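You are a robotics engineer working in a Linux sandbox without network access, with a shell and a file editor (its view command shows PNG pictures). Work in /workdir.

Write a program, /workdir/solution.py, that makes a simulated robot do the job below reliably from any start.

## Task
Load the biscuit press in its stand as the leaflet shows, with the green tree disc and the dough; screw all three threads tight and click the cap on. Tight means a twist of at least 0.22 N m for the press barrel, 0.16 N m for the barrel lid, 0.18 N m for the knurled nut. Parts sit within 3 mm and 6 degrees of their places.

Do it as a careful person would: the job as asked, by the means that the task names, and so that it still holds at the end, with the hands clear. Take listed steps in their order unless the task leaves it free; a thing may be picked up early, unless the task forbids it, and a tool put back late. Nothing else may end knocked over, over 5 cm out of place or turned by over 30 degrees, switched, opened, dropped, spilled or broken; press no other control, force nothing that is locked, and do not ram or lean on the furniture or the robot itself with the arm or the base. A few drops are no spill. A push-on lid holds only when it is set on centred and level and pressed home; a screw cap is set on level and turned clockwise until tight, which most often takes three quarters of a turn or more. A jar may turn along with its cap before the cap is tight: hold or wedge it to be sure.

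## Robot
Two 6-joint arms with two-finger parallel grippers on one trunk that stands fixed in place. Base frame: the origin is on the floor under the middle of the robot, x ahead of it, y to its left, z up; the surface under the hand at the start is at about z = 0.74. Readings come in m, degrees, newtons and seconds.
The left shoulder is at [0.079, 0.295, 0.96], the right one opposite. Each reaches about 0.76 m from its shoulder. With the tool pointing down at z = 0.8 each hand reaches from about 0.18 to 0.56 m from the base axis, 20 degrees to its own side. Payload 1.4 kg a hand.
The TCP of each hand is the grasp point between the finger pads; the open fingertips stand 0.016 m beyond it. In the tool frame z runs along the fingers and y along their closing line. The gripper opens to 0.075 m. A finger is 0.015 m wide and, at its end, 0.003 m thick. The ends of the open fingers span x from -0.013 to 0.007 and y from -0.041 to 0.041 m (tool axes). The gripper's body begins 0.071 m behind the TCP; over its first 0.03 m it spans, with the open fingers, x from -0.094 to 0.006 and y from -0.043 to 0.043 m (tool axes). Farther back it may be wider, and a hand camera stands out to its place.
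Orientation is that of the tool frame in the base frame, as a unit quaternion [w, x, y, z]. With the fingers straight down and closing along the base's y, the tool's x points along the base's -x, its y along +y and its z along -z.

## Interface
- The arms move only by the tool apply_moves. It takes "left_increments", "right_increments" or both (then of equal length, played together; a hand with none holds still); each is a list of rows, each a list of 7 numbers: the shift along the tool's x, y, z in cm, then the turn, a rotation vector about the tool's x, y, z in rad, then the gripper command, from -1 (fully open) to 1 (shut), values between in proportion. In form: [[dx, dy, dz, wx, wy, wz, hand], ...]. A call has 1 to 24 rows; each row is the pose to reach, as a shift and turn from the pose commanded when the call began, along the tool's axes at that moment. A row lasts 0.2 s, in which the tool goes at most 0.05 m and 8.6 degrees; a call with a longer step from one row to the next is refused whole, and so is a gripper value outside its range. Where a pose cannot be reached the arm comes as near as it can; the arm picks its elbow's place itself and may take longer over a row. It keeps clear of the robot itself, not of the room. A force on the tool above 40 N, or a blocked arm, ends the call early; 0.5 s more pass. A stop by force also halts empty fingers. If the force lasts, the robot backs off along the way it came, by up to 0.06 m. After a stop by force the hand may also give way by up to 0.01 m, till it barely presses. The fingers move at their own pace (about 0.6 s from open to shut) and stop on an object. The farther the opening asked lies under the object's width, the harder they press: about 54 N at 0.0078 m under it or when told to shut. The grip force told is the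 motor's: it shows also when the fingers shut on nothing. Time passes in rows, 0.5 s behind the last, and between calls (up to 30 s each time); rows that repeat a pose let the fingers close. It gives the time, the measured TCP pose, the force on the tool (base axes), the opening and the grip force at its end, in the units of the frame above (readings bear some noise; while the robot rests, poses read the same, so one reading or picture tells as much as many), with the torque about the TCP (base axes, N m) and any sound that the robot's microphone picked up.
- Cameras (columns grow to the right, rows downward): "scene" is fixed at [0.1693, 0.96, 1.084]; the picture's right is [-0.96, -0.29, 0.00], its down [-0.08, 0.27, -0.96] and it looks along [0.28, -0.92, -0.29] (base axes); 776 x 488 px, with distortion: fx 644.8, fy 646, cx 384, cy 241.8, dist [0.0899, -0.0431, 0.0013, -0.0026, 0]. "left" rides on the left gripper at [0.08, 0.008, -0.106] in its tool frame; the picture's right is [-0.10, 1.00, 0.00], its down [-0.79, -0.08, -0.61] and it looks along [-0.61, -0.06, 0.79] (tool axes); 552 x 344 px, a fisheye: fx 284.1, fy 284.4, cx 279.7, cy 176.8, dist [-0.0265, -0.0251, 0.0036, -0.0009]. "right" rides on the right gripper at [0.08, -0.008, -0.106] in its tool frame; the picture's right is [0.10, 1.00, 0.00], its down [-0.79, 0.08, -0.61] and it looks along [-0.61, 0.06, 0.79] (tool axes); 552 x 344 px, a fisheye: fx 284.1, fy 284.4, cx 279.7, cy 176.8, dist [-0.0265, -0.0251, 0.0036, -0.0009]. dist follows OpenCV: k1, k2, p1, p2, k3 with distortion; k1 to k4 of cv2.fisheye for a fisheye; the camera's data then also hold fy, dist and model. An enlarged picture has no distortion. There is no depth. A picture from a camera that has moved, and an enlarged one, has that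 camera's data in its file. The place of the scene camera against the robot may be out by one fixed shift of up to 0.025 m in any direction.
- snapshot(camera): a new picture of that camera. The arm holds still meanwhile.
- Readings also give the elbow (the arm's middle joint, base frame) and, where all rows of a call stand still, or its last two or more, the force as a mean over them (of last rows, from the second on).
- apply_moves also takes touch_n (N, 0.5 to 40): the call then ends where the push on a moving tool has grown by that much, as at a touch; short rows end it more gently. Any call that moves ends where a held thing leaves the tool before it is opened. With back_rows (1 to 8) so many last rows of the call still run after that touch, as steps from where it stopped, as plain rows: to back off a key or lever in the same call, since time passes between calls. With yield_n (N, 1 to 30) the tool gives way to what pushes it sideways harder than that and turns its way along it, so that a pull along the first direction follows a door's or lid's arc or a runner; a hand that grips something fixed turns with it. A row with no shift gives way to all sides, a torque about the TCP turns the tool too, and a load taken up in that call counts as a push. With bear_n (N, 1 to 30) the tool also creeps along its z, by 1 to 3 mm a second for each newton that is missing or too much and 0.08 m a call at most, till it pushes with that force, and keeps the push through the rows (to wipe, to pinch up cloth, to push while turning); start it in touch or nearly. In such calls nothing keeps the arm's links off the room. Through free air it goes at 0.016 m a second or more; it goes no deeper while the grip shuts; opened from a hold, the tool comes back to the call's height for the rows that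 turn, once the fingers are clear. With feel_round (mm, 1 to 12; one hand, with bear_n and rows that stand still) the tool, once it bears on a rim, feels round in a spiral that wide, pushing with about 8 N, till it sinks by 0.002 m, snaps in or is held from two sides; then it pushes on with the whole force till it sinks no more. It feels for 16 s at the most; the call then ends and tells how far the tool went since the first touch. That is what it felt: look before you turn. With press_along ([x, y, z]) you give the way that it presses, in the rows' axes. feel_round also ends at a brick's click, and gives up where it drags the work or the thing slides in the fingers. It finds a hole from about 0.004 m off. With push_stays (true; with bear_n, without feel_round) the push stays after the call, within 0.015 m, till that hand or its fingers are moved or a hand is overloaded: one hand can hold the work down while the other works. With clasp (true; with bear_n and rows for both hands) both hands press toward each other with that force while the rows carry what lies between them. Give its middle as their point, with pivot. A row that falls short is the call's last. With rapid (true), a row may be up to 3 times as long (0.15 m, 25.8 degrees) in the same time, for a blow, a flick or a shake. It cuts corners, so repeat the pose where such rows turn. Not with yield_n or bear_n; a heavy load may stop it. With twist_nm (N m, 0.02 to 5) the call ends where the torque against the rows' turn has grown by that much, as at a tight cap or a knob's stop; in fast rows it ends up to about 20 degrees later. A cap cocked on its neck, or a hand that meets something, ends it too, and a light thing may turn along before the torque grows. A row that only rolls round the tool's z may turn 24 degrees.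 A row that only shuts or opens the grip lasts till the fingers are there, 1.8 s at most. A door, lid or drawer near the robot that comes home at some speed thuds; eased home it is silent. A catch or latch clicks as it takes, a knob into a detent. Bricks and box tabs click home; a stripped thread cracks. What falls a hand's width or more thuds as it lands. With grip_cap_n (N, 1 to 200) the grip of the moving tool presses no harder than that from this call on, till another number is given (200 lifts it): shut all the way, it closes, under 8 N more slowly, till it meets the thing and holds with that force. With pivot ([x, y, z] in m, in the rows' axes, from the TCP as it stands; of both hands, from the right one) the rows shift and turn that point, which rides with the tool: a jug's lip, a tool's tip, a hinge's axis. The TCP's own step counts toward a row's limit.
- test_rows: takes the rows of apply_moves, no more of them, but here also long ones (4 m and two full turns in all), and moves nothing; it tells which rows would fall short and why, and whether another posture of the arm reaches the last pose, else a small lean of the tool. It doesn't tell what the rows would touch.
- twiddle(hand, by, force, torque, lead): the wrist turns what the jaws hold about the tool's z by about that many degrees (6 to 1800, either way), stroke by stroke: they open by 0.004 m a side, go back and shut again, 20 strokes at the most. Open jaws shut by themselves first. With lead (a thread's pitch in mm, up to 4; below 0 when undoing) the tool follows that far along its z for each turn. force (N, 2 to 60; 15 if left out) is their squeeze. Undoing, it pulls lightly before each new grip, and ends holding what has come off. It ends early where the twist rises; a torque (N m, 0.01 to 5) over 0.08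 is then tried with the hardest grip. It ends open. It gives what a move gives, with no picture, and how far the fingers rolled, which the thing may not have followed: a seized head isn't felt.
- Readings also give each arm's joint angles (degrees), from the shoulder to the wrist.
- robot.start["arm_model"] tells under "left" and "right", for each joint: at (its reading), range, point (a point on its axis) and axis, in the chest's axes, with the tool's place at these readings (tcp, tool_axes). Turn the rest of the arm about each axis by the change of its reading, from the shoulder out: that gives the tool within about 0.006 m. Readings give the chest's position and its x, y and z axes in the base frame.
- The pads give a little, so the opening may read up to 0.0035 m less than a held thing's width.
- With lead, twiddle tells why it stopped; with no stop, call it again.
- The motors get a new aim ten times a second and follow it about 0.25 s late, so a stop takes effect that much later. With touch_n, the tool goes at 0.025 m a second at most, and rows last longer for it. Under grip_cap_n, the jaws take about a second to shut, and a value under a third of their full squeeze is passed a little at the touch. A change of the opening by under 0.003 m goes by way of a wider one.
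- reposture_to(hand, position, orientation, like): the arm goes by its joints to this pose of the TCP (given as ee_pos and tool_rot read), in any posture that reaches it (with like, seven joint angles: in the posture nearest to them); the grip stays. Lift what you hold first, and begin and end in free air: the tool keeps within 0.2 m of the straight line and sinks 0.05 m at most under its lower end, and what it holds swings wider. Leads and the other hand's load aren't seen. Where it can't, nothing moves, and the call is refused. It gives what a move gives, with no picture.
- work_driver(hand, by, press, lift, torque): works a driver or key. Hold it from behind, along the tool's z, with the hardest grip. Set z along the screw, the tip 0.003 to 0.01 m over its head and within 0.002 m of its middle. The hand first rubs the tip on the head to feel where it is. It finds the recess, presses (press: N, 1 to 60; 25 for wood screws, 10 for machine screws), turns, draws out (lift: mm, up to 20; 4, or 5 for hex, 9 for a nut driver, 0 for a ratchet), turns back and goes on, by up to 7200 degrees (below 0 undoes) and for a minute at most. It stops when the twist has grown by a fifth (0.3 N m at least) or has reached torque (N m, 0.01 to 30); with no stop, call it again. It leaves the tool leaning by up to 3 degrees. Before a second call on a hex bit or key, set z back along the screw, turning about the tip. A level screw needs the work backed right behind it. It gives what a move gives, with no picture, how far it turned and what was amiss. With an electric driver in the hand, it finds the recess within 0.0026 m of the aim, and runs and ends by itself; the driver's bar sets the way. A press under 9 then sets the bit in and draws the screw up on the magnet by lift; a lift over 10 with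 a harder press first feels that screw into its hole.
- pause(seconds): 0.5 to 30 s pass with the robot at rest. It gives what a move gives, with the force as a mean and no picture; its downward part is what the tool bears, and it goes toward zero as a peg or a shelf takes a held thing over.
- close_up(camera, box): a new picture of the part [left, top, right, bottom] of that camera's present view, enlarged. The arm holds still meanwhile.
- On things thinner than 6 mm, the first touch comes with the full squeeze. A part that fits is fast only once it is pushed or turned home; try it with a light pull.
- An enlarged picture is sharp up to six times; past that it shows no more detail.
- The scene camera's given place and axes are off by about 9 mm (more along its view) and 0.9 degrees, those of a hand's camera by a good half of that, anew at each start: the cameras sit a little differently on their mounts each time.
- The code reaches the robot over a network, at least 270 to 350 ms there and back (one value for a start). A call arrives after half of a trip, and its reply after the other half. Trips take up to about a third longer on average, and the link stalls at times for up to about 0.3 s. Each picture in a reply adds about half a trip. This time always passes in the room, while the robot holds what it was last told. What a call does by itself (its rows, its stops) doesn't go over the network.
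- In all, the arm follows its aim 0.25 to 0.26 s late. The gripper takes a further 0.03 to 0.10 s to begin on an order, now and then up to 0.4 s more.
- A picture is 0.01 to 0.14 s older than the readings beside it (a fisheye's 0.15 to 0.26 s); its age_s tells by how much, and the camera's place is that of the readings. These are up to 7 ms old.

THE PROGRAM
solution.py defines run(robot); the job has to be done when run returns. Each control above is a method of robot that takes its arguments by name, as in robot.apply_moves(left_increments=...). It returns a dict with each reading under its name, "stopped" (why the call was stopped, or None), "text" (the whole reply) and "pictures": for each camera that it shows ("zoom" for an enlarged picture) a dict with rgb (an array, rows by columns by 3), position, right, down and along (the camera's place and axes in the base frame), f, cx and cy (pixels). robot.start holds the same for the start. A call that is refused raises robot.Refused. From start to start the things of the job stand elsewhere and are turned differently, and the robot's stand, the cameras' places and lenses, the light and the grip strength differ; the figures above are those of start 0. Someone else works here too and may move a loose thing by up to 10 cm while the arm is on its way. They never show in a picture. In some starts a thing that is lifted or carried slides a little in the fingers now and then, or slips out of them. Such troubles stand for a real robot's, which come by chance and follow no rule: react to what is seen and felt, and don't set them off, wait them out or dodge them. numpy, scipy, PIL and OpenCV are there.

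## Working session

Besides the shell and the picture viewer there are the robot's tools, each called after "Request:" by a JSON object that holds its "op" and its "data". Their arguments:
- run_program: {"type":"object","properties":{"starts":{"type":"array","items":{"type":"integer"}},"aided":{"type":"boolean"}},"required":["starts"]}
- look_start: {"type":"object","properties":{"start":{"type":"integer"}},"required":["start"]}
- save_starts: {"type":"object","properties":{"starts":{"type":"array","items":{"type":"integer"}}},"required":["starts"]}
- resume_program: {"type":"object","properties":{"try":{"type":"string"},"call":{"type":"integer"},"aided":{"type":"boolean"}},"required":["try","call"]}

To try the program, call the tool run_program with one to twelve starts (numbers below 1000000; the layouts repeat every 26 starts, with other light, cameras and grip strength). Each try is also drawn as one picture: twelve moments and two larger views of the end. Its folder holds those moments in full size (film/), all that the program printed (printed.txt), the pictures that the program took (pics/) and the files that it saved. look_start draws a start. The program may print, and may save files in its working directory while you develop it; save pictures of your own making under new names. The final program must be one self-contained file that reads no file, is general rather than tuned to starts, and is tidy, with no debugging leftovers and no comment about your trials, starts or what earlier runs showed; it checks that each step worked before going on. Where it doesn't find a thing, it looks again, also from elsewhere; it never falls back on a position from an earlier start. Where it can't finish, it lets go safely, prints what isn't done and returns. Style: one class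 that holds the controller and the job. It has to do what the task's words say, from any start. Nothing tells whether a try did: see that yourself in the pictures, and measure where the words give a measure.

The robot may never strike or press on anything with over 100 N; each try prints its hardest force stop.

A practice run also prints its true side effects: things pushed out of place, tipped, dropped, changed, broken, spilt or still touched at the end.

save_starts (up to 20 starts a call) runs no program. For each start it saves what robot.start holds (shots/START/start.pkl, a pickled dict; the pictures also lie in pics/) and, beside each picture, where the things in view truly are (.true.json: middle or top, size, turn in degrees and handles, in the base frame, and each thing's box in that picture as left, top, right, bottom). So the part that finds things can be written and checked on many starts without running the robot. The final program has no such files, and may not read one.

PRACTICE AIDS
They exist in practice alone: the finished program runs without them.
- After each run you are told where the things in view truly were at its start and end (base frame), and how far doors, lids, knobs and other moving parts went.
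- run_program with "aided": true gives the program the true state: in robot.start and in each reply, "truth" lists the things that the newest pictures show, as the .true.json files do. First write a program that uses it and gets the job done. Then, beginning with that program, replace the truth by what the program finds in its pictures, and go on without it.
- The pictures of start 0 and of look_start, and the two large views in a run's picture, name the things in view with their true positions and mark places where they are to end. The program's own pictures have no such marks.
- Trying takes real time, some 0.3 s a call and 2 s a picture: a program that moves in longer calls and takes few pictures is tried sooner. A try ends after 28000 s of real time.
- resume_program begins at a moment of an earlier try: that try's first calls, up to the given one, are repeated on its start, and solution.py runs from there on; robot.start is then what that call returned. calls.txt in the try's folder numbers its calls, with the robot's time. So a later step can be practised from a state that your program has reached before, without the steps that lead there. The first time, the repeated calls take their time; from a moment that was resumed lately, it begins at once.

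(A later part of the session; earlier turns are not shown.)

```bash
cd /workdir; cat src/g_finding.py src/dev.py; cat exp.py; cat lq
```

```text
    # -------------------------------------------------------------------------------- finding

    def missing(self):
        return [name for name in ("stand", *PARTS) if name not in self.things]

    def mounted(self):
        return ["stand"] + [name for name in PARTS if self.parent.get(name) == "stand"]

    def overview(self, hand):
        """A wide view from a hand's camera, with the hand itself masked out."""
        rgb = self.picture(hand)["rgb"]
        view = Record(camera=self.pose((hand, "camera")), lens=self.arms[hand].lens)
        gripper = apply(self.pose(hand), np.r_[fingers_mesh(self.opening(hand)).faces, PALM.faces])
        view.clear = (rgb.max(2) > 8) & ~hulls(view, gripper)
        view.hsv = as_hsv(balanced(rgb, view.clear))
        view.free, view.ground = view.clear.copy(), painted(view.hsv, TABLE_PAINT)
        return view

    def in_sight(self, hand, view, point, name):
        """Whether a wide view would show a thing plainly if it stood at this point."""
        local = apply(inv(view.camera), point)
        patch = cv2.getRectSubPix(np.pad(view.clear, 1).astype(np.uint8), (25, 25), tuple(fisheye(local, view.lens)))
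        room = clearance(np.linspace(point, view.camera[:3, 3], 30)[3:], 0, self.obstacles(hand, [name]))
        return norm(local) < 0.8 and patch.all() and room[1:].min() > 5 * MM

    def recognise(self, hand, name, spot):
        """Takes a close-up of a spot and tries a thing there in all the ways that it may rest."""
        shot, camera = self.snap(hand, spot, RADIUS[name] + 0.045), self.pose((hand, "camera"))
        eye, best = camera[:3, 3], Record(score=-1)
        bases = [base for base in ("coaster", "disc rest", "stand") if base in self.things]
        gaps = clearance(spot[None] * [1, 1, 0] + [0, 0, TABLE], 0.03, [(self.pose(b), SOLIDS[b][0]) for b in bases])
        floors = {0, HEIGHT["disc rest"] * (MESHES[name] is DISC), *(HEIGHT[b] for b in np.compress(gaps[1:] < 0, bases))}
        doubt = doubts(12, 2.5 if len(floors) > 1 else 0.3, 0.1, 5)
        for tilt in PAINTS[name].tilts:
            poses = [onto_ray(name, pose, eye, spot) for pose in resting_poses(name, tilt, floors)]
            blockers = self.blockers(shot, name, inv(camera) @ poses[0])
            lines = [outline(MESHES[name], inv(camera) @ pose, shot, blockers, 130) for pose in poses]
            reach = 0.035 * shot.focal / norm(spot - eye)
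            for k in np.argsort([best_swing(line, shot, reach)[1] if len(line.points) else 0 for line in lines])[-3:]:
                self.assume(name, poses[k], doubt)
                fit = self.match(shot, name)
                score = fit.score - 0.08 * (tilt > 0)
                if score > best.score:
                    best = Record(score=score, pose=poses[k], spot=apply(camera @ fit.pose, PAINTS[name].spot))
        self.assume(name, onto_ray(name, best.pose, eye, best.spot), doubt)
        if best.score > 0.33 and self.observe(shot, name, 0.38):
            return True
        self.forget(name)
        return False

    def confirm(self, hand, name):
        """Whether a thing is still seen where it was; if not, it has to be found anew."""
        if not self.look(hand, [name]):
            self.forget(name)
        return name in self.things

    def scan(self, hand, names=tuple(PAINTS)):
        """Looks over the table: finds things that are not yet known, and notices those that have gone."""
        view = self.overview(hand)
        for name in [name for name in names if name in self.things]:
            spot, spots = apply(self.pose(name), PAINTS[name].spot), colour_spots(view, name)
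            ray = (spot - view.camera[:3, 3]) / norm(spot - view.camera[:3, 3])
            if (name in self.mounted() or (norm(np.cross(spots - spot, ray), axis=1) < 0.018).any()
                    or not self.in_sight(hand, view, spot, name) or self.confirm(hand, name)):
                explain(view, name, self.pose(name))
        for name in [name for name in names if name not in self.things]:
            spots = [spot for spot in colour_spots(view, name)[:5] if self.in_sight(hand, view, spot, name)]
            if any(self.recognise(hand, name, spot) for spot in spots[:2]):
                explain(view, name, self.pose(name))
        if "heart" in self.things and "star" in self.things:
            heart, star = self.middle("heart")[:2], self.middle("star")[:2]
            self.assume("disc rest", shift(*(heart + star) / 2, TABLE) @ turn(Z, heading(heart - star)), np.zeros(6))
        return from_above(view, [painted(view.hsv, TABLE_PAINT)])[0] > 0.5

    def calibrate(self, hand):
        """Finds how the camera sits from the fingers' outlines, and the arm's errors from the stand."""
        self.view(hand, np.array([0.47, -0.05 * SIDE[hand], TABLE]), 0.45, 51)
        seen = 0
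        for opening, least in ((30, 0.6), (55, 0.6), (20, 0.55), (45, 0.5), (10, 0.45), (35, 0.4)):
            if seen < 2:
                self.set_jaws(hand, opening * MM)
                seen += self.observe(self.snap(hand, apply(self.pose(hand), [0, 0, -0.02]), 0.055), hand, least)
        self.set_jaws(hand, FULL_OPENING)
        seen = 0
        for style in ((0.45, 51, 0, 0), (0.3, 40, 35, -30), (0.28, 65, 0, 30), (0.3, 40, -35, 30), (0.4, 60, 20, 0)) * 2:
            guess = np.array([0.45, 0, TABLE]) + self.random.normal(0, [0.06, 0.1, 0])
            if "stand" not in self.things:
                self.scan(hand, ["stand"])
            if "stand" not in self.things:
                self.view(hand, guess, 0.45, 55)
            elif seen < 4 and self.view(hand, self.middle("stand"), *style, ignore=["stand"]):
                seen += len(self.look(hand, ["stand"], self.middle("stand"), 0.125 if seen else 0.17))
        if seen < 2:
            raise RuntimeError("the stand was not found")

    def survey(self):
        for hand in HANDS:
            self.park(OTHER[hand])
            self.calibrate(hand)
            for x, y, distance, elevation in ((0.55, 0.08, 0.48, 51), (0.38, 0.38, 0.42, 63), (0.28, 0.08, 0.42, 63)):
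                if self.view(hand, np.array([x, -y * SIDE[hand], TABLE]), distance, elevation):
                    self.bare |= self.scan(hand)
        self.assume("leaflet", leaflet_pose(self.bare), np.zeros(6))

    def search(self):
        """Looks for missing parts: first where they were last, then ever farther and from other sides."""
        for tried in range(16):
            if not self.missing():
                return
            name = self.missing()[0]
            last = self.value[name][:3, 3] if name in self.value else np.array([0.45, 0, 0])
            point = np.clip(last + self.random.normal(0, 0.025 * tried, 3), [0.25, -0.5, TABLE], [0.7, 0.5, TABLE])
            hand = HANDS[int((point[Y] < 0) != (tried % 3 == 2))]
            self.park(OTHER[hand])
            if self.view(hand, point, 0.35, 63 - 15 * (tried % 2), self.random.normal(0, 30) * (tried > 0)):
                self.scan(hand)
        if self.missing():
            raise RuntimeError("not found: " + ", ".join(self.missing()))



# ======================= development only =======================
import sys, time, pickle, traceback, os, glob
np.set_printoptions(suppress=True, linewidth=220, precision=2)
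TRUE = {'filling stand': 'stand', 'disc ring': 'ring', 'tree disc': 'disc', 'chilled dough roll': 'dough', 'press plunger': 'plunger',
        'finger bar': 'bar', 'press barrel': 'barrel', 'barrel lid': 'lid', 'knurled nut': 'nut', 'push cap': 'cap', 'heart disc': 'heart',
        'star disc': 'star', 'dough coaster': 'coaster', 'biscuit press leaflet': 'leaflet'}
U = np.r_[[1e3] * 3, [1 / DEG] * 3]
def true_pose(t):
    n = TRUE[t['name']]
    return shift(*t['centre']) @ turn(Z, t['yaw'] * DEG) @ turn(Y, t['tilt'] * DEG) @ rise(-HEIGHT[n] / 2)

class Spy:
    def __init__(s, robot):
        s.r = robot; s.start = robot.start; s.Refused = robot.Refused; s.n = 0; s.truth = {}; s.rows = []; s.real = 0; s.take(robot.start); s.pics = 0
    def take(s, r):
        for t in r.get('truth') or []:
            if t['name'] in TRUE: s.truth[TRUE[t['name']]] = t
    def __getattr__(s, name):
        def call(**kw):
            t0 = time.time(); r = getattr(s.r, name)(**kw); s.real += time.time() - t0; s.n += 1; s.last = r; s.take(r); s.pics += name == 'close_up'
            extra = [l for l in r['text'].split('\n') if not l.startswith(('left_', 'right_', 'time:', 'chest ', 'left joints allow', 'right joints allow'))]
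            if name not in ('close_up', 'snapshot') and (extra or r['stopped']): print('   #%d' % s.n, name, '|'.join(extra), '' if not r['stopped'] or r['stopped'] in r['text'] else r['stopped'])
            return r
        return call

class Dev(PressLoader):
    verbose = False
    def __init__(self, robot):
        os.makedirs('d', exist_ok=True)
        if robot.start.get('time', 1) == 0: super().__init__(Spy(robot))
        else: self.robot = Spy(robot); self.restore('/workdir/runs/%s/state_%s.pkl' % RESUME)
    def send(self, hand, aims, **o):
        q0 = self.arms[hand].joints; ok = super().send(hand, aims, **o); a = self.arms[hand]
        self.robot.rows.append(dict(n=self.robot.n, hand=hand, q0=q0, aims=solve_joints(hand, aims), q=a.joints, o=o, by=sys._getframe(2).f_code.co_name, reply={k: v for k, v in self.reply.items() if k not in ('text', 'pictures', 'truth')}))
        if self.verbose:
            print('   #%d' % self.robot.n, hand, len(aims), o, 'p', self.pose(hand)[:3, 3] * 1e3, 'lag', (aims[-1] - self.read_tool(hand))[:3, 3] * 1e3, 'F', self.reply[hand + '_force'], 'M', self.reply[hand + '_ft_torque'], 'w', self.opening(hand), self.reply[hand + '_grip_force'])
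        return ok
    def picture(self, hand, box=None):
        n = self.robot.n; T = frames(hand, self.arms[hand].joints)[6]; self.pic = p = super().picture(hand, box); e = as_step(inv(T) @ frames(hand, self.arms[hand].joints)[6]) * U
        if self.robot.n > n + 1: print('   #%d retook %d sway' % (n, self.robot.n - n - 1), e.round(1))
        return p
    def close_up(self, hand, box):
        shot = super().close_up(hand, box); shot.n = self.robot.n; shot.rgb = self.pic['rgb']; shot.tool = frames(hand, self.arms[hand].joints)[6]; return shot
    def match(self, shot, name, *a, **k):
        fit = super().match(shot, name, *a, **k); self.fit = fit; return fit
    def observe(self, shot, name, *a, **k):
        ok = super().observe(shot, name, *a, **k); f = self.fit; t = self.robot.truth.get(name)
        if not hasattr(shot, 'fits'): print('\n   #%d%s' % (shot.n, shot.hand[0]), end='')
        if f.score: print(' %s%s %.2f' % ('' if ok else 'MISS-', name, f.score) + ('/%.0f/%.1f' % (f.surprise, norm(f.step[:3]) * 1e3) if f.score else ''), end='')
        if not hasattr(shot, 'fits'): shot.fits = {}
        shot.fits[name] = dict(pose=f.pose, ok=ok, score=f.score, pixels=f.line.pixels, w=getattr(f, 'weights', np.zeros(len(f.line.pixels))))
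        self.keep(shot)
        return ok
    def keep(self, shot):
        if not os.path.exists('d/%04d.png' % shot.n): cv2.imwrite('d/%04d.png' % shot.n, shot.rgb[..., ::-1])
        pickle.dump(dict(hand=shot.hand, tool=shot.tool, focal=shot.focal, centre=shot.centre, fits=getattr(shot, 'fits', {}), camera=self.pose((shot.hand, 'camera')),
                         poses={n: self.pose(n) for n in self.things + list(HANDS)}, parent={n: self.parent[n] for n in self.things}, opening={h: self.opening(h) for h in HANDS}, truth=dict(self.robot.truth)), open('d/%04d.pkl' % shot.n, 'wb'))
    def overview(self, hand):
        v = super().overview(hand); n = self.robot.n; cv2.imwrite('d/w%04d.png' % n, self.robot.last['pictures'][hand]['rgb'][..., ::-1])
        pickle.dump(dict(hand=hand, tag='survey', lens={k: x for k, x in v.lens.items() if k != 'rgb'}, camera=v.camera, poses={k: self.pose(k) for k in HANDS}, joints={k: self.arms[k].joints for k in HANDS}, truth=dict(self.robot.truth)), open('d/w%04d.pkl' % n, 'wb'))
        print('   #%d wide %s' % (n, hand), *self.missing()); return v
    def pick(self, name, p):
        print('PICK', name, p.hand, 'cost %.1f pitch %.0f' % (p.cost, 180 - lean(p.put) / DEG), 'at', self.pose(name)[:3, 3] * 1e3, 'tilt %.0f' % (lean(self.pose(name)) / DEG), '' if p.target is None else 'VIA %s' % p.target[:2, 3])
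        super().pick(name, p); print('   width', self.opening(p.hand), self.reply[p.hand + '_grip_force']); self.plan_used = p
    def insert(self, name):
        self.save(name + '_held'); super().insert(name)
    def lower(self, name, gate):
        e = lambda: (self.pose(name) - self.above(gate.guide, gate.end, name))[:3, 3] * 1e3; a = e(); ok = super().lower(name, gate)
        t = self.robot.truth; tr = (np.array(t[name]['centre']) - t['stand']['centre'])[:2] * 1e3 if name in t else ''
        print('LOWER', name, gate.guide, ok, a.round(1), 'true', tr, e().round(1), 'lean %.1f' % (lean(self.pose(name)) / DEG), 'grip', (as_step(inv(PAD) @ self.value[name] @ self.plan_used.put @ PAD) * U).round(1), self.reply[self.parent[name] + '_force']); return ok
    def drive(self, hand, path, *a, **k):
        y = heading(self.pose(hand)[:, Y]); z = self.pose(hand)[2, 3]; ok = super().drive(hand, path, *a, **k)
        if sys._getframe(1).f_code.co_name == 'settle': print(' s%.1f' % (norm((frames(hand, path[-1])[6] - self.read_tool(hand))[:3, 3]) * 1e3), end='')
        if 'push' in k: print('   #%d turn %.0f dz %.1f twist %.2f w %.1f top %.1f' % (self.robot.n, wrap(y - heading(self.pose(hand)[:, Y])) / DEG, (self.pose(hand)[2, 3] - z) * 1e3, self.twist(hand), self.opening(hand) * 1e3, self.height(self.mounted()[-1]) * 1e3), 'pad', ((self.pose(hand) @ PAD - self.pose('stand'))[:3, 3] * 1e3).round(1), self.reply[hand + '_force'])
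        return ok
    def sits(self, name, h):
        ok = super().sits(name, h); show(self, name); ok or print('DOES NOT SIT'); return ok
    def step(self, name):
        self.save(name); super().step(name)
    def save(self, tag):
        print('== checkpoint', tag, 'call', self.robot.n, 'time', self.reply['time'], 'real %.0f' % (time.time() - T0))
        pickle.dump((self.robot.n, {k: v for k, v in vars(self).items() if k not in ('robot', 'fit', 'pic')}), open('state_%s.pkl' % tag, 'wb'))
    def restore(self, path):
        self.robot.n, d = pickle.load(open(path, 'rb')); vars(self).update(d)
        fs = [f for f in sorted(glob.glob(os.path.dirname(path) + '/d/*.pkl')) if int(f[-8:-4]) <= self.robot.n]
        if fs: self.robot.truth = pickle.load(open(fs[-1], 'rb'))['truth']
    def from_truth(self):
        for n, t in self.robot.truth.items():
            if n not in self.things: self.assume(n, true_pose(t), doubts(5, 0.3, 0.1, 3 if n in ('stand', 'ring', 'bar') else .01))

_print = print
def print(*a, **k):
    if 'end' in k or 'file' in k: return _print(*a, **k)
    _print('\n' + ' '.join(map(str, a)), end='', flush=True)
def show(d, name):
    T = inv(d.pose('stand')) @ d.pose(name); t = d.robot.truth
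    print('>>', name, 'foot', (T[:3, 3] * 1e3).round(1), 'lean %.1f yaw %.1f' % (lean(T) / DEG, heading(T[:, X]) / DEG), 'stand', (d.pose('stand')[:2, 3] * 1e3).round(1), '%.1f' % (heading(d.pose('stand')[:, X]) / DEG),
          *(['TRUE', (np.array(t[name]['centre']) - [*t['stand']['centre'][:2], .74 + HEIGHT[name] / 2]) * 1e3, t[name]['yaw'], t[name]['tilt'], t['stand']['centre'][:2], t['stand']['yaw']] if name in t else []))
T0 = time.time()
def run(robot):
    global T0
    T0 = time.time(); out = sys.stdout; sys.stdout = open('log.txt', 'w', buffering=1); d = Dev(robot)
    try: experiment(d)
    except Exception: traceback.print_exc(file=sys.stdout); print(traceback.format_exc()[-500:], file=out)
    pickle.dump(d.robot.rows, open('rows.pkl', 'wb'))
    print('calls', d.robot.n, 'pics', d.robot.pics, 'real %.0f' % (time.time() - T0), 'in calls %.0f' % d.robot.real, getattr(d, 'verdict', ''), file=out); sys.stdout = out


def experiment(d):
    d.load()
#!/bin/sh
# lq [run] : brief log
cd /workdir; W=${W:-170} ./lg $1 | grep -v -E '^   #[0-9]+[lr] |^   #[0-9]+[lr]$|^   width|the torque grew|turn [0-9]{2,3} dz|_held call|wide (left|right)$' | awk '/ turn -?[0-9] dz/{printf "%s%s", (t?" ":"   " $1 " twist "), $7; t=1; next} {if(t)print ""; t=0; print}' | sed -E 's/  +/ /g; s/\[ /[/g'
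```

Request:
{"op": "run_program", "data": {"starts": [90,101], "aided": true}}

```text
start 90: the program ran to its end; ended at 1025 s after 511 calls; force stops 3, the hardest at 40 N; side effects: none; picture: runs/036_start90/film.png
truly, at the start (base frame, m): filling stand middle [0.527, 0.046, 0.752], turned 35.0 degrees; disc ring middle [0.242, 0.108, 0.749], turned -139.0 degrees; tree disc middle [0.338, 0.245, 0.76], turned -38.0 degrees; chilled dough roll middle [0.36, -0.042, 0.772], turned 122.0 degrees; press plunger middle [0.519, -0.13, 0.807], turned 11.0 degrees; finger bar middle [0.754, -0.304, 0.744], turned 64.0 degrees; press barrel middle [0.5, 0.213, 0.785], turned -54.0 degrees; barrel lid middle [0.529, -0.243, 0.757], turned 101.0 degrees; knurled nut middle [0.685, -0.214, 0.746], turned 110.0 degrees; push cap middle [0.406, -0.152, 0.753], turned -76.0 degrees; heart disc middle [0.4, 0.197, 0.76], turned -38.0 degrees; disc rest middle [0.338, 0.245, 0.749], turned -38.0 degrees; star disc middle [0.277, 0.294, 0.76], turned -38.0 degrees; dough coaster middle [0.159, 0.194, 0.743], turned -45.0 degrees; biscuit press leaflet middle [0.644, 0.32, 0.873], turned -48.0 degrees
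truly, at the end (base frame, m): filling stand middle [0.527, 0.047, 0.752], turned 35.0 degrees; disc ring middle [0.527, 0.047, 0.763], turned 152.0 degrees; tree disc middle [0.526, 0.046, 0.76], turned -23.0 degrees; chilled dough roll middle [0.527, 0.046, 0.795], turned 146.0 degrees; press plunger middle [0.528, 0.047, 0.895], turned 25.0 degrees; finger bar middle [0.754, -0.304, 0.744], turned 64.0 degrees; press barrel middle [0.527, 0.047, 0.808], turned 97.0 degrees; barrel lid middle [0.527, 0.047, 0.861], turned -55.0 degrees; knurled nut middle [0.685, -0.214, 0.746], turned 110.0 degrees; push cap middle [0.406, -0.152, 0.753], turned -76.0 degrees; star disc middle [0.277, 0.294, 0.76], turned -38.0 degrees; disc rest middle [0.338, 0.245, 0.749], turned -38.0 degrees; heart disc middle [0.4, 0.197, 0.76], turned -38.0 degrees; dough coaster middle [0.159, 0.194, 0.743], turned -45.0 degrees; biscuit press leaflet middle [0.644, 0.32, 0.873], turned -48.0 degrees
calls 511 pics 150 real 1022 in calls 891

start 101: the program ran to its end; ended at 333 s after 204 calls; force stops 0; side effects: none; picture: runs/036_start101/film.png
truly, at the start (base frame, m): filling stand middle [0.387, 0.12, 0.752], turned 7.0 degrees; disc ring middle [0.22, 0.244, 0.749], turned -165.0 degrees; tree disc middle [0.41, 0.347, 0.76], turned -101.0 degrees; chilled dough roll middle [0.316, 0.297, 0.758], turned 39.0 degrees; press plunger middle [0.468, -0.233, 0.807], turned -20.0 degrees; finger bar middle [0.388, -0.061, 0.744], turned 70.0 degrees; press barrel middle [0.316, 0.237, 0.785], turned 2.0 degrees; barrel lid middle [0.257, 0.051, 0.757], turned -92.0 degrees; knurled nut middle [0.587, -0.227, 0.746], turned -133.0 degrees; push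 cap middle [0.228, -0.088, 0.753], turned 142.0 degrees; heart disc middle [0.395, 0.271, 0.76], turned -101.0 degrees; disc rest middle [0.41, 0.347, 0.749], turned -101.0 degrees; dough coaster middle [0.258, 0.38, 0.743], turned -113.0 degrees; star disc middle [0.425, 0.424, 0.76], turned -101.0 degrees; biscuit press leaflet middle [0.66, 0.213, 0.873], turned -99.0 degrees
truly, at the end (base frame, m): filling stand middle [0.387, 0.12, 0.752], turned 7.0 degrees; disc ring middle [0.22, 0.244, 0.749], turned -165.0 degrees; tree disc middle [0.41, 0.347, 0.76], turned -101.0 degrees; chilled dough roll middle [0.316, 0.297, 0.758], turned 39.0 degrees; press plunger middle [0.468, -0.233, 0.807], turned -20.0 degrees; finger bar middle [0.388, -0.061, 0.744], turned 70.0 degrees; press barrel middle [0.316, 0.237, 0.785], turned 2.0 degrees; barrel lid middle [0.257, 0.051, 0.757], turned -92.0 degrees; knurled nut middle [0.587, -0.227, 0.746], turned -133.0 degrees; push cap middle [0.228, -0.088, 0.753], turned 142.0 degrees; dough coaster middle [0.258, 0.38, 0.743], turned -113.0 degrees; heart disc middle [0.395, 0.271, 0.76], turned -101.0 degrees; star disc middle [0.425, 0.424, 0.76], turned -101.0 degrees; disc rest middle [0.41, 0.347, 0.749], turned -101.0 degrees; biscuit press leaflet middle [0.66, 0.213, 0.873], turned -99.0 degrees
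calls 204 pics 58 real 278 in calls 219
```

```bash
cd /workdir; ./lq 036_start90; echo ==========; ./lq 036_start101
```

```text
 #11 wide left stand ring disc barrel dough plunger lid bar nut cap
 #22 wide left ring disc barrel dough plunger lid bar nut cap
 #29 wide left ring disc bar nut
 #38 wide left ring disc bar nut
 #59 wide right disc bar nut
== checkpoint ring call 71 time 121.4 real 125
PICK ring right cost 2.8 pitch 35 at [242.25 105.66 740. ] tilt 0 
LOWER ring stand True [0.3 -0.1 8.9] true [0. 0.] [-0.4 -0.3 -0.4] lean 0.3 grip [0.8 0. 0.5 -0.4 0.4 0.1] [-2.2, -2.1, 0.9]
>> ring foot [-0.2 -0.1 13.7] lean 0.5 yaw -0.4 stand [528. 46.3] 35.4 TRUE [0. 0. 14.] 155.0 0 [0.527, 0.046] 35.0
== checkpoint disc call 102 time 186.8 real 177
PICK disc left cost 3.8 pitch 35 at [338.75 246.32 757.59] tilt 0 
LOWER disc ring True [0.5 -0.1 8. ] true [3. -1.] [2.9 -1. 1.3] lean 0.6 grip [-0.7 -0. 0.4 -0.2 0.1 0.1] [-2.4, 1.5, 1.4]
>> disc foot [-0.1 -1.2 17.8] lean 1.5 yaw 0.2 stand [527.2 45.8] 35.2 TRUE [1. -1. 17.5] -25.0 0 [0.527, 0.046] 35.0
== checkpoint barrel call 141 time 261.6 real 245
PICK barrel left cost 0.0 pitch 50 at [499.15 213.89 740.03] tilt 0 
LOWER barrel ring True [-0.2 -0.1 3.3] true [0. 1.] [-0. -0.1 0.5] lean 0.2 grip [0.7 -0.6 0.5 -0.2 -0.7 0.2] [1.1, -0.8, 1.1]
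 #211 twist 0.17 0.42 0.39 0.47 0.55
>> barrel foot [0.1 -0.6 22.9] lean 0.2 yaw 0.9 stand [526.5 45.9] 34.7 TRUE [0. 0. 23.] 98.0 0 [0.527, 0.047] 35.0
== checkpoint dough call 221 time 434.2 real 445
PICK dough left cost 0.4 pitch 45 at [360.77 -42.03 739.9 ] tilt 0 
LOWER dough barrel True [-0.7 0.1 46.4] true [-1. -1.] [-2.1 0.2 1.2] lean 0.9 grip [-1.2 0.1 -1.2 0.3 -0. -0.2] [-1.0, -0.2, 0.0]
>> dough foot [-1.3 0.7 22.8] lean 0.6 yaw -0.5 stand [526.5 46.3] 34.8 TRUE [-2. -1. 22.5] 147.0 0 [0.527, 0.047] 35.0
== checkpoint plunger call 253 time 499.4 real 496
PICK plunger right cost 0.0 pitch 55 at [519.47 -130.7 739.98] tilt 0 
LOWER plunger barrel True [-1.1 -0.3 27. ] true [0. -1.] [-1.1 -0.6 -0.4] lean 0.2 grip [-1. 0. -1.6 0. -0. -0.1] [0.8, 0.6, 0.7]
>> plunger foot [-0.4 -0.4 88.3] lean 0.4 yaw -0.2 stand [526.6 46.4] 34.8 TRUE [0. -1. 87.5] 26.0 0 [0.527, 0.047] 35.0
== checkpoint lid call 287 time 560.2 real 556
PICK lid right cost 0.6 pitch 52 at [529.83 -244.69 740.09] tilt 0 
LOWER lid plunger True [-0.4 1. 101.1] true [0. 1.] [-0.1 1.2 -0.3] lean 0.5 grip [0.5 -0.2 -0.5 0. -0.4 0. ] [0.9, 1.2, 1.8]
LOWER lid barrel True [-0.3 0.1 5.2] true [0. 0.] [0. 0.3 -0.2] lean 0.1 grip [0.5 -0.1 -0.3 -0. -0.4 0. ] [0.1, 0.3, 1.2]
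 #374 twist 0.24 0.28 0.40 0.51
>> lid foot [-0.3 0.2 103.3] lean 0.2 yaw -0.4 stand [528.1 47.9] 35.1 TRUE [0. 0. 103.5] -55.0 0 [0.527, 0.047] 35.0
== checkpoint bar call 383 time 762.2 real 800
Trying again: no grip on the bar can bring it to its place.
Trying again: no grip on the bar can bring it to its place.
PICK bar right cost 14.6 pitch 54 at [754.91 -304.99 739.93] tilt 0 VIA [0.35 0.07]
 #399 retook 2 sway [2.3 0.1 -0.3 -0. 0.4 0. ]
 #404 retook 2 sway [-5.8 -1. 0.4 0.1 -1.1 -0.3]
 #410 apply_moves stops so far: 1, the hardest at 40 N|stopped in row 7 (right hand): the force on the tool passed its limit at 40 N (the readings are from after the st
 #411 apply_moves stops so far: 2, the hardest at 40 N|stopped in row 10 (right hand): the arm was blocked; the commanded pose is now the measured one s30.6
 #412 apply_moves stops so far: 2, the hardest at 40 N s2.8
 #413 apply_moves stops so far: 2, the hardest at 40 N 
Trying again: the fingers missed the bar.
 #414 apply_moves stops so far: 2, the hardest at 40 N 
 #415 apply_moves stops so far: 3, the hardest at 40 N|stopped in row 6 (right hand): the arm was blocked; the commanded pose is now the measured one 
 #416 apply_moves stops so far: 3, the hardest at 40 N 
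 #417 apply_moves stops so far: 3, the hardest at 40 N 
 #418 wide right bar
 #420 apply_moves stops so far: 3, the hardest at 40 N 
PICK bar right cost 16.1 pitch 54 at [754.78 -305.47 739.96] tilt 0 VIA [0.35 0.08]
 #423 apply_moves stops so far: 3, the hardest at 40 N 
 #425 apply_moves stops so far: 3, the hardest at 40 N 
 #426 apply_moves stops so far: 3, the hardest at 40 N 
 #428 pause stops so far: 3, the hardest at 40 N 
 #426 retook 2 sway [-5.4 -1. 0.7 0.2 -0.9 -0.4]
 #430 apply_moves stops so far: 3, the hardest at 40 N 
 #432 pause stops so far: 3, the hardest at 40 N 
 #430 retook 2 sway [7.5 0.7 -0.1 -0.2 1.2 0.4]
 #434 apply_moves stops so far: 3, the hardest at 40 N 
 #435 apply_moves stops so far: 3, the hardest at 40 N 
 #437 pause stops so far: 3, the hardest at 40 N 
 #435 retook 2 sway [-11.1 -2.1 0.7 0.5 -2.3 -0.6]
 #439 apply_moves stops so far: 3, the hardest at 40 N 
 #440 apply_moves stops so far: 3, the hardest at 40 N s4.6
 #441 apply_moves stops so far: 3, the hardest at 40 N s6.8
 #442 apply_moves stops so far: 3, the hardest at 40 N s6.2
 #443 apply_moves stops so far: 3, the hardest at 40 N s20.4
 #444 apply_moves stops so far: 3, the hardest at 40 N 
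Trying again: the fingers missed the bar.
 #445 apply_moves stops so far: 3, the hardest at 40 N 
 #446 apply_moves stops so far: 4, the hardest at 40 N|stopped in row 6 (right hand): the arm was blocked; the commanded pose is now the measured one 
 #447 apply_moves stops so far: 4, the hardest at 40 N 
 #448 apply_moves stops so far: 5, the hardest at 40 N|stopped in row 11 (right hand): the arm was blocked; the commanded pose is now the measured one 
 #449 apply_moves stops so far: 5, the hardest at 40 N 
 #450 wide right bar
 #452 apply_moves stops so far: 5, the hardest at 40 N 
PICK bar right cost 15.1 pitch 54 at [755.41 -305.53 739.99] tilt 0 VIA [0.35 0.08]
 #455 apply_moves stops so far: 5, the hardest at 40 N 
 #457 apply_moves stops so far: 5, the hardest at 40 N 
 #458 apply_moves stops so far: 5, the hardest at 40 N 
 #460 pause stops so far: 5, the hardest at 40 N 
 #458 retook 2 sway [2. 0.3 2.3 -0.2 -0. -0.1]
 #462 apply_moves stops so far: 5, the hardest at 40 N 
 #464 pause stops so far: 5, the hardest at 40 N 
 #462 retook 2 sway [6.4 0.9 -0.2 -0.1 1.3 0.3]
 #466 apply_moves stops so far: 5, the hardest at 40 N 
 #467 apply_moves stops so far: 5, the hardest at 40 N 
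 #469 pause stops so far: 5, the hardest at 40 N 
 #467 retook 2 sway [-3.2 -0.8 2.4 0.3 -0.4 -0. ]
 #471 apply_moves stops so far: 5, the hardest at 40 N 
 #472 apply_moves stops so far: 6, the hardest at 40 N|stopped in row 10 (right hand): the arm was blocked; the commanded pose is now the measured one s6.3
 #473 apply_moves stops so far: 7, the hardest at 40 N|stopped in row 10 (right hand): the force on the tool passed its limit at 40 N (the readings are from after the s
 #474 apply_moves stops so far: 7, the hardest at 40 N s6.1
 #475 apply_moves stops so far: 7, the hardest at 40 N s15.9
 #476 apply_moves stops so far: 7, the hardest at 40 N 
Trying again: the fingers missed the bar.
 #477 apply_moves stops so far: 7, the hardest at 40 N 
 #478 apply_moves stops so far: 8, the hardest at 40 N|stopped in row 6 (right hand): the arm was blocked; the commanded pose is now the measured one 
 #479 apply_moves stops so far: 8, the hardest at 40 N 
 #480 apply_moves stops so far: 8, the hardest at 40 N 
 #481 wide right bar
 #483 pause stops so far: 8, the hardest at 40 N 
 #481 retook 2 sway [-4.3 0.4 -3.2 -0. -0.6 0.4]
 #486 apply_moves stops so far: 8, the hardest at 40 N 
PICK bar right cost 15.6 pitch 54 at [754.5 -305.62 739.98] tilt 0 VIA [0.36 0.06]
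 #489 apply_moves stops so far: 8, the hardest at 40 N 
 #491 apply_moves stops so far: 8, the hardest at 40 N 
 #492 apply_moves stops so far: 8, the hardest at 40 N 
 #494 pause stops so far: 8, the hardest at 40 N 
 #492 retook 2 sway [-4.3 -1.3 2.5 0.3 -1.6 -0.5]
 #496 apply_moves stops so far: 8, the hardest at 40 N 
 #497 apply_moves stops so far: 8, the hardest at 40 N s7.2
 #498 apply_moves stops so far: 9, the hardest at 40 N|stopped in row 7 (right hand): the force on the tool passed its limit at 40 N (the readings are from after the st
 #499 apply_moves stops so far: 9, the hardest at 40 N s11.2
 #500 apply_moves stops so far: 9, the hardest at 40 N s5.4
 #501 apply_moves stops so far: 9, the hardest at 40 N 
Trying again: the fingers missed the bar.
 #502 apply_moves stops so far: 9, the hardest at 40 N 
 #503 apply_moves stops so far: 10, the hardest at 40 N|stopped in row 6 (right hand): the arm was blocked; the commanded pose is now the measured one 
 #504 apply_moves stops so far: 11, the hardest at 40 N|stopped in row 1 (right hand): the arm was blocked; the commanded pose is now the measured one 
 #505 apply_moves stops so far: 11, the hardest at 40 N 
 #506 wide right bar
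 #508 apply_moves stops so far: 11, the hardest at 40 N 
Trying again: no grip on the bar can bring it to its place.
Stopped: the bar could not be put in its place. Not done: bar, nut, cap.
 #511 apply_moves stops so far: 11, the hardest at 40 N 

==========

 #11 wide left stand ring disc barrel dough plunger lid bar nut cap
 #22 wide left ring disc barrel dough plunger lid bar nut cap
 #31 wide left ring disc barrel dough lid
 #39 wide left ring lid
 #57 wide right ring
== checkpoint ring call 65 time 116.6 real 111
PICK ring left cost 9.9 pitch 5 at [219.19 245.29 739.99] tilt 0 
 #73 apply_moves left hand out of reach, approached as far as the arm can: row 1 (row 1: the arm would meet the robot's body; short by 0.007 m and 0.0 degrees) 
 #75 apply_moves left hand out of reach, approached as far as the arm can: row 1 (row 1: the arm would meet the robot's body; short by 0.013 m and 1.0 degrees) 
 #76 apply_moves left hand out of reach, approached as far as the arm can: row 1 (row 1: the arm would meet the robot's body; short by 0.031 m and 1.0 degrees) s67.4
 #77 apply_moves left hand out of reach, approached as far as the arm can: row 1 (row 1: the arm would meet the robot's body; short by 0.033 m and 1.0 degrees) s67.4
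 #78 apply_moves left hand out of reach, approached as far as the arm can: row 1 (row 1: the arm would meet the robot's body; short by 0.031 m and 1.0 degrees) s67.3
 #79 apply_moves left hand out of reach, approached as far as the arm can: row 1 (row 1: the arm would meet the robot's body; short by 0.031 m and 1.0 degrees) s67.3
Trying again: the fingers missed the ring.
 #85 wide left ring
PICK ring left cost 10.0 pitch 5 at [218.65 245.12 740.01] tilt 0 
 #93 apply_moves left hand out of reach, approached as far as the arm can: row 1 (row 1: the arm would meet the robot's body; short by 0.012 m and 1.0 degrees) 
 #95 apply_moves left hand out of reach, approached as far as the arm can: row 1 (row 1: the arm would meet the robot's body; short by 0.013 m and 0.0 degrees) 
 #96 apply_moves left hand out of reach, approached as far as the arm can: row 1 (row 1: the arm would meet the robot's body; short by 0.034 m and 0.0 degrees) s68.3
 #97 apply_moves left hand out of reach, approached as far as the arm can: row 1 (row 1: the arm would meet the robot's body; short by 0.031 m and 0.0 degrees) s68.3
 #98 apply_moves left hand out of reach, approached as far as the arm can: row 1 (row 1: the arm would meet the robot's body; short by 0.032 m and 0.0 degrees) s68.3
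 #99 apply_moves left hand out of reach, approached as far as the arm can: row 1 (row 1: the arm would meet the robot's body; short by 0.033 m and 0.0 degrees) s68.2
Trying again: the fingers missed the ring.
 #105 wide left ring
PICK ring left cost 10.0 pitch 5 at [218.72 245.67 740. ] tilt 0 
 #113 apply_moves left hand out of reach, approached as far as the arm can: row 1 (row 1: the arm would meet the robot's body; short by 0.012 m and 1.0 degrees) 
 #115 apply_moves left hand out of reach, approached as far as the arm can: row 1 (row 1: the arm would meet the robot's body; short by 0.012 m and 0.0 degrees) 
 #116 apply_moves left hand out of reach, approached as far as the arm can: row 1 (row 1: the arm would meet the robot's body; short by 0.033 m and 0.0 degrees) s70.3
 #117 apply_moves left hand out of reach, approached as far as the arm can: row 1 (row 1: the arm would meet the robot's body; short by 0.033 m and 0.0 degrees) s70.3
 #118 apply_moves left hand out of reach, approached as far as the arm can: row 1 (row 1: the arm would meet the robot's body; short by 0.034 m and 0.0 degrees) s70.3
 #119 apply_moves left hand out of reach, approached as far as the arm can: row 1 (row 1: the arm would meet the robot's body; short by 0.034 m and 0.0 degrees) s70.2
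Trying again: the fingers missed the ring.
 #125 wide left ring
PICK ring left cost 10.0 pitch 5 at [218.79 245.21 740. ] tilt 0 
 #133 apply_moves left hand out of reach, approached as far as the arm can: row 1 (row 1: the arm would meet the robot's body; short by 0.009 m and 1.0 degrees) 
 #135 apply_moves left hand out of reach, approached as far as the arm can: row 1 (row 1: the arm would meet the robot's body; short by 0.013 m and 0.0 degrees) 
 #136 apply_moves left hand out of reach, approached as far as the arm can: row 1 (row 1: the arm would meet the robot's body; short by 0.034 m and 0.0 degrees) s69.0
 #137 apply_moves left hand out of reach, approached as far as the arm can: row 1 (row 1: the arm would meet the robot's body; short by 0.033 m and 0.0 degrees) s69.0
 #138 apply_moves left hand out of reach, approached as far as the arm can: row 1 (row 1: the arm would meet the robot's body; short by 0.033 m and 0.0 degrees) s68.9
 #139 apply_moves left hand out of reach, approached as far as the arm can: row 1 (row 1: the arm would meet the robot's body; short by 0.032 m and 0.0 degrees) s68.9
Trying again: the fingers missed the ring.
 #145 wide left ring
PICK ring left cost 10.0 pitch 5 at [218.85 245.67 740. ] tilt 0 
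 #153 apply_moves left hand out of reach, approached as far as the arm can: row 2 (row 2: the arm would meet the robot's body; short by 0.012 m and 0.0 degrees) 
 #155 apply_moves left hand out of reach, approached as far as the arm can: row 1 (row 1: the arm would meet the robot's body; short by 0.012 m and 0.0 degrees) 
 #156 apply_moves left hand out of reach, approached as far as the arm can: row 1 (row 1: the arm would meet the robot's body; short by 0.03 m and 0.0 degrees) s63.7
 #157 apply_moves left hand out of reach, approached as far as the arm can: row 1 (row 1: the arm would meet the robot's body; short by 0.031 m and 0.0 degrees) s63.7
 #158 apply_moves left hand out of reach, approached as far as the arm can: row 1 (row 1: the arm would meet the robot's body; short by 0.029 m and 0.0 degrees) s63.6
 #159 apply_moves left hand out of reach, approached as far as the arm can: row 1 (row 1: the arm would meet the robot's body; short by 0.03 m and 0.0 degrees) s63.6
Trying again: the fingers missed the ring.
 #165 wide left ring
PICK ring left cost 9.9 pitch 5 at [219.04 245.54 740.01] tilt 0 
 #173 apply_moves left hand out of reach, approached as far as the arm can: row 1 (row 1: the arm would meet the robot's body; short by 0.014 m and 1.0 degrees) 
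 #175 apply_moves left hand out of reach, approached as far as the arm can: row 1 (row 1: the arm would meet the robot's body; short by 0.013 m and 1.0 degrees) 
 #176 apply_moves left hand out of reach, approached as far as the arm can: row 1 (row 1: the arm would meet the robot's body; short by 0.032 m and 1.0 degrees) s68.8
 #177 apply_moves left hand out of reach, approached as far as the arm can: row 1 (row 1: the arm would meet the robot's body; short by 0.032 m and 1.0 degrees) s68.8
 #178 apply_moves left hand out of reach, approached as far as the arm can: row 1 (row 1: the arm would meet the robot's body; short by 0.033 m and 1.0 degrees) s68.7
 #179 apply_moves left hand out of reach, approached as far as the arm can: row 1 (row 1: the arm would meet the robot's body; short by 0.032 m and 1.0 degrees) s68.7
Trying again: the fingers missed the ring.
 #185 wide left ring
PICK ring left cost 10.0 pitch 5 at [218.88 245.2 739.99] tilt 0 
 #193 apply_moves left hand out of reach, approached as far as the arm can: row 1 (row 1: the arm would meet the robot's body; short by 0.008 m and 0.0 degrees) 
 #195 apply_moves left hand out of reach, approached as far as the arm can: row 1 (row 1: the arm would meet the robot's body; short by 0.012 m and 1.0 degrees) 
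 #196 apply_moves left hand out of reach, approached as far as the arm can: row 1 (row 1: the arm would meet the robot's body; short by 0.03 m and 0.0 degrees) s65.4
 #197 apply_moves left hand out of reach, approached as far as the arm can: row 1 (row 1: the arm would meet the robot's body; short by 0.031 m and 0.0 degrees) s65.3
 #198 apply_moves left hand out of reach, approached as far as the arm can: row 1 (row 1: the arm would meet the robot's body; short by 0.032 m and 0.0 degrees) s65.3
 #199 apply_moves left hand out of reach, approached as far as the arm can: row 1 (row 1: the arm would meet the robot's body; short by 0.031 m and 0.0 degrees) s65.3
Trying again: the fingers missed the ring.
Stopped: the ring could not be put in its place. Not done: ring, disc, barrel, dough, plunger, lid, bar, nut, cap.
```

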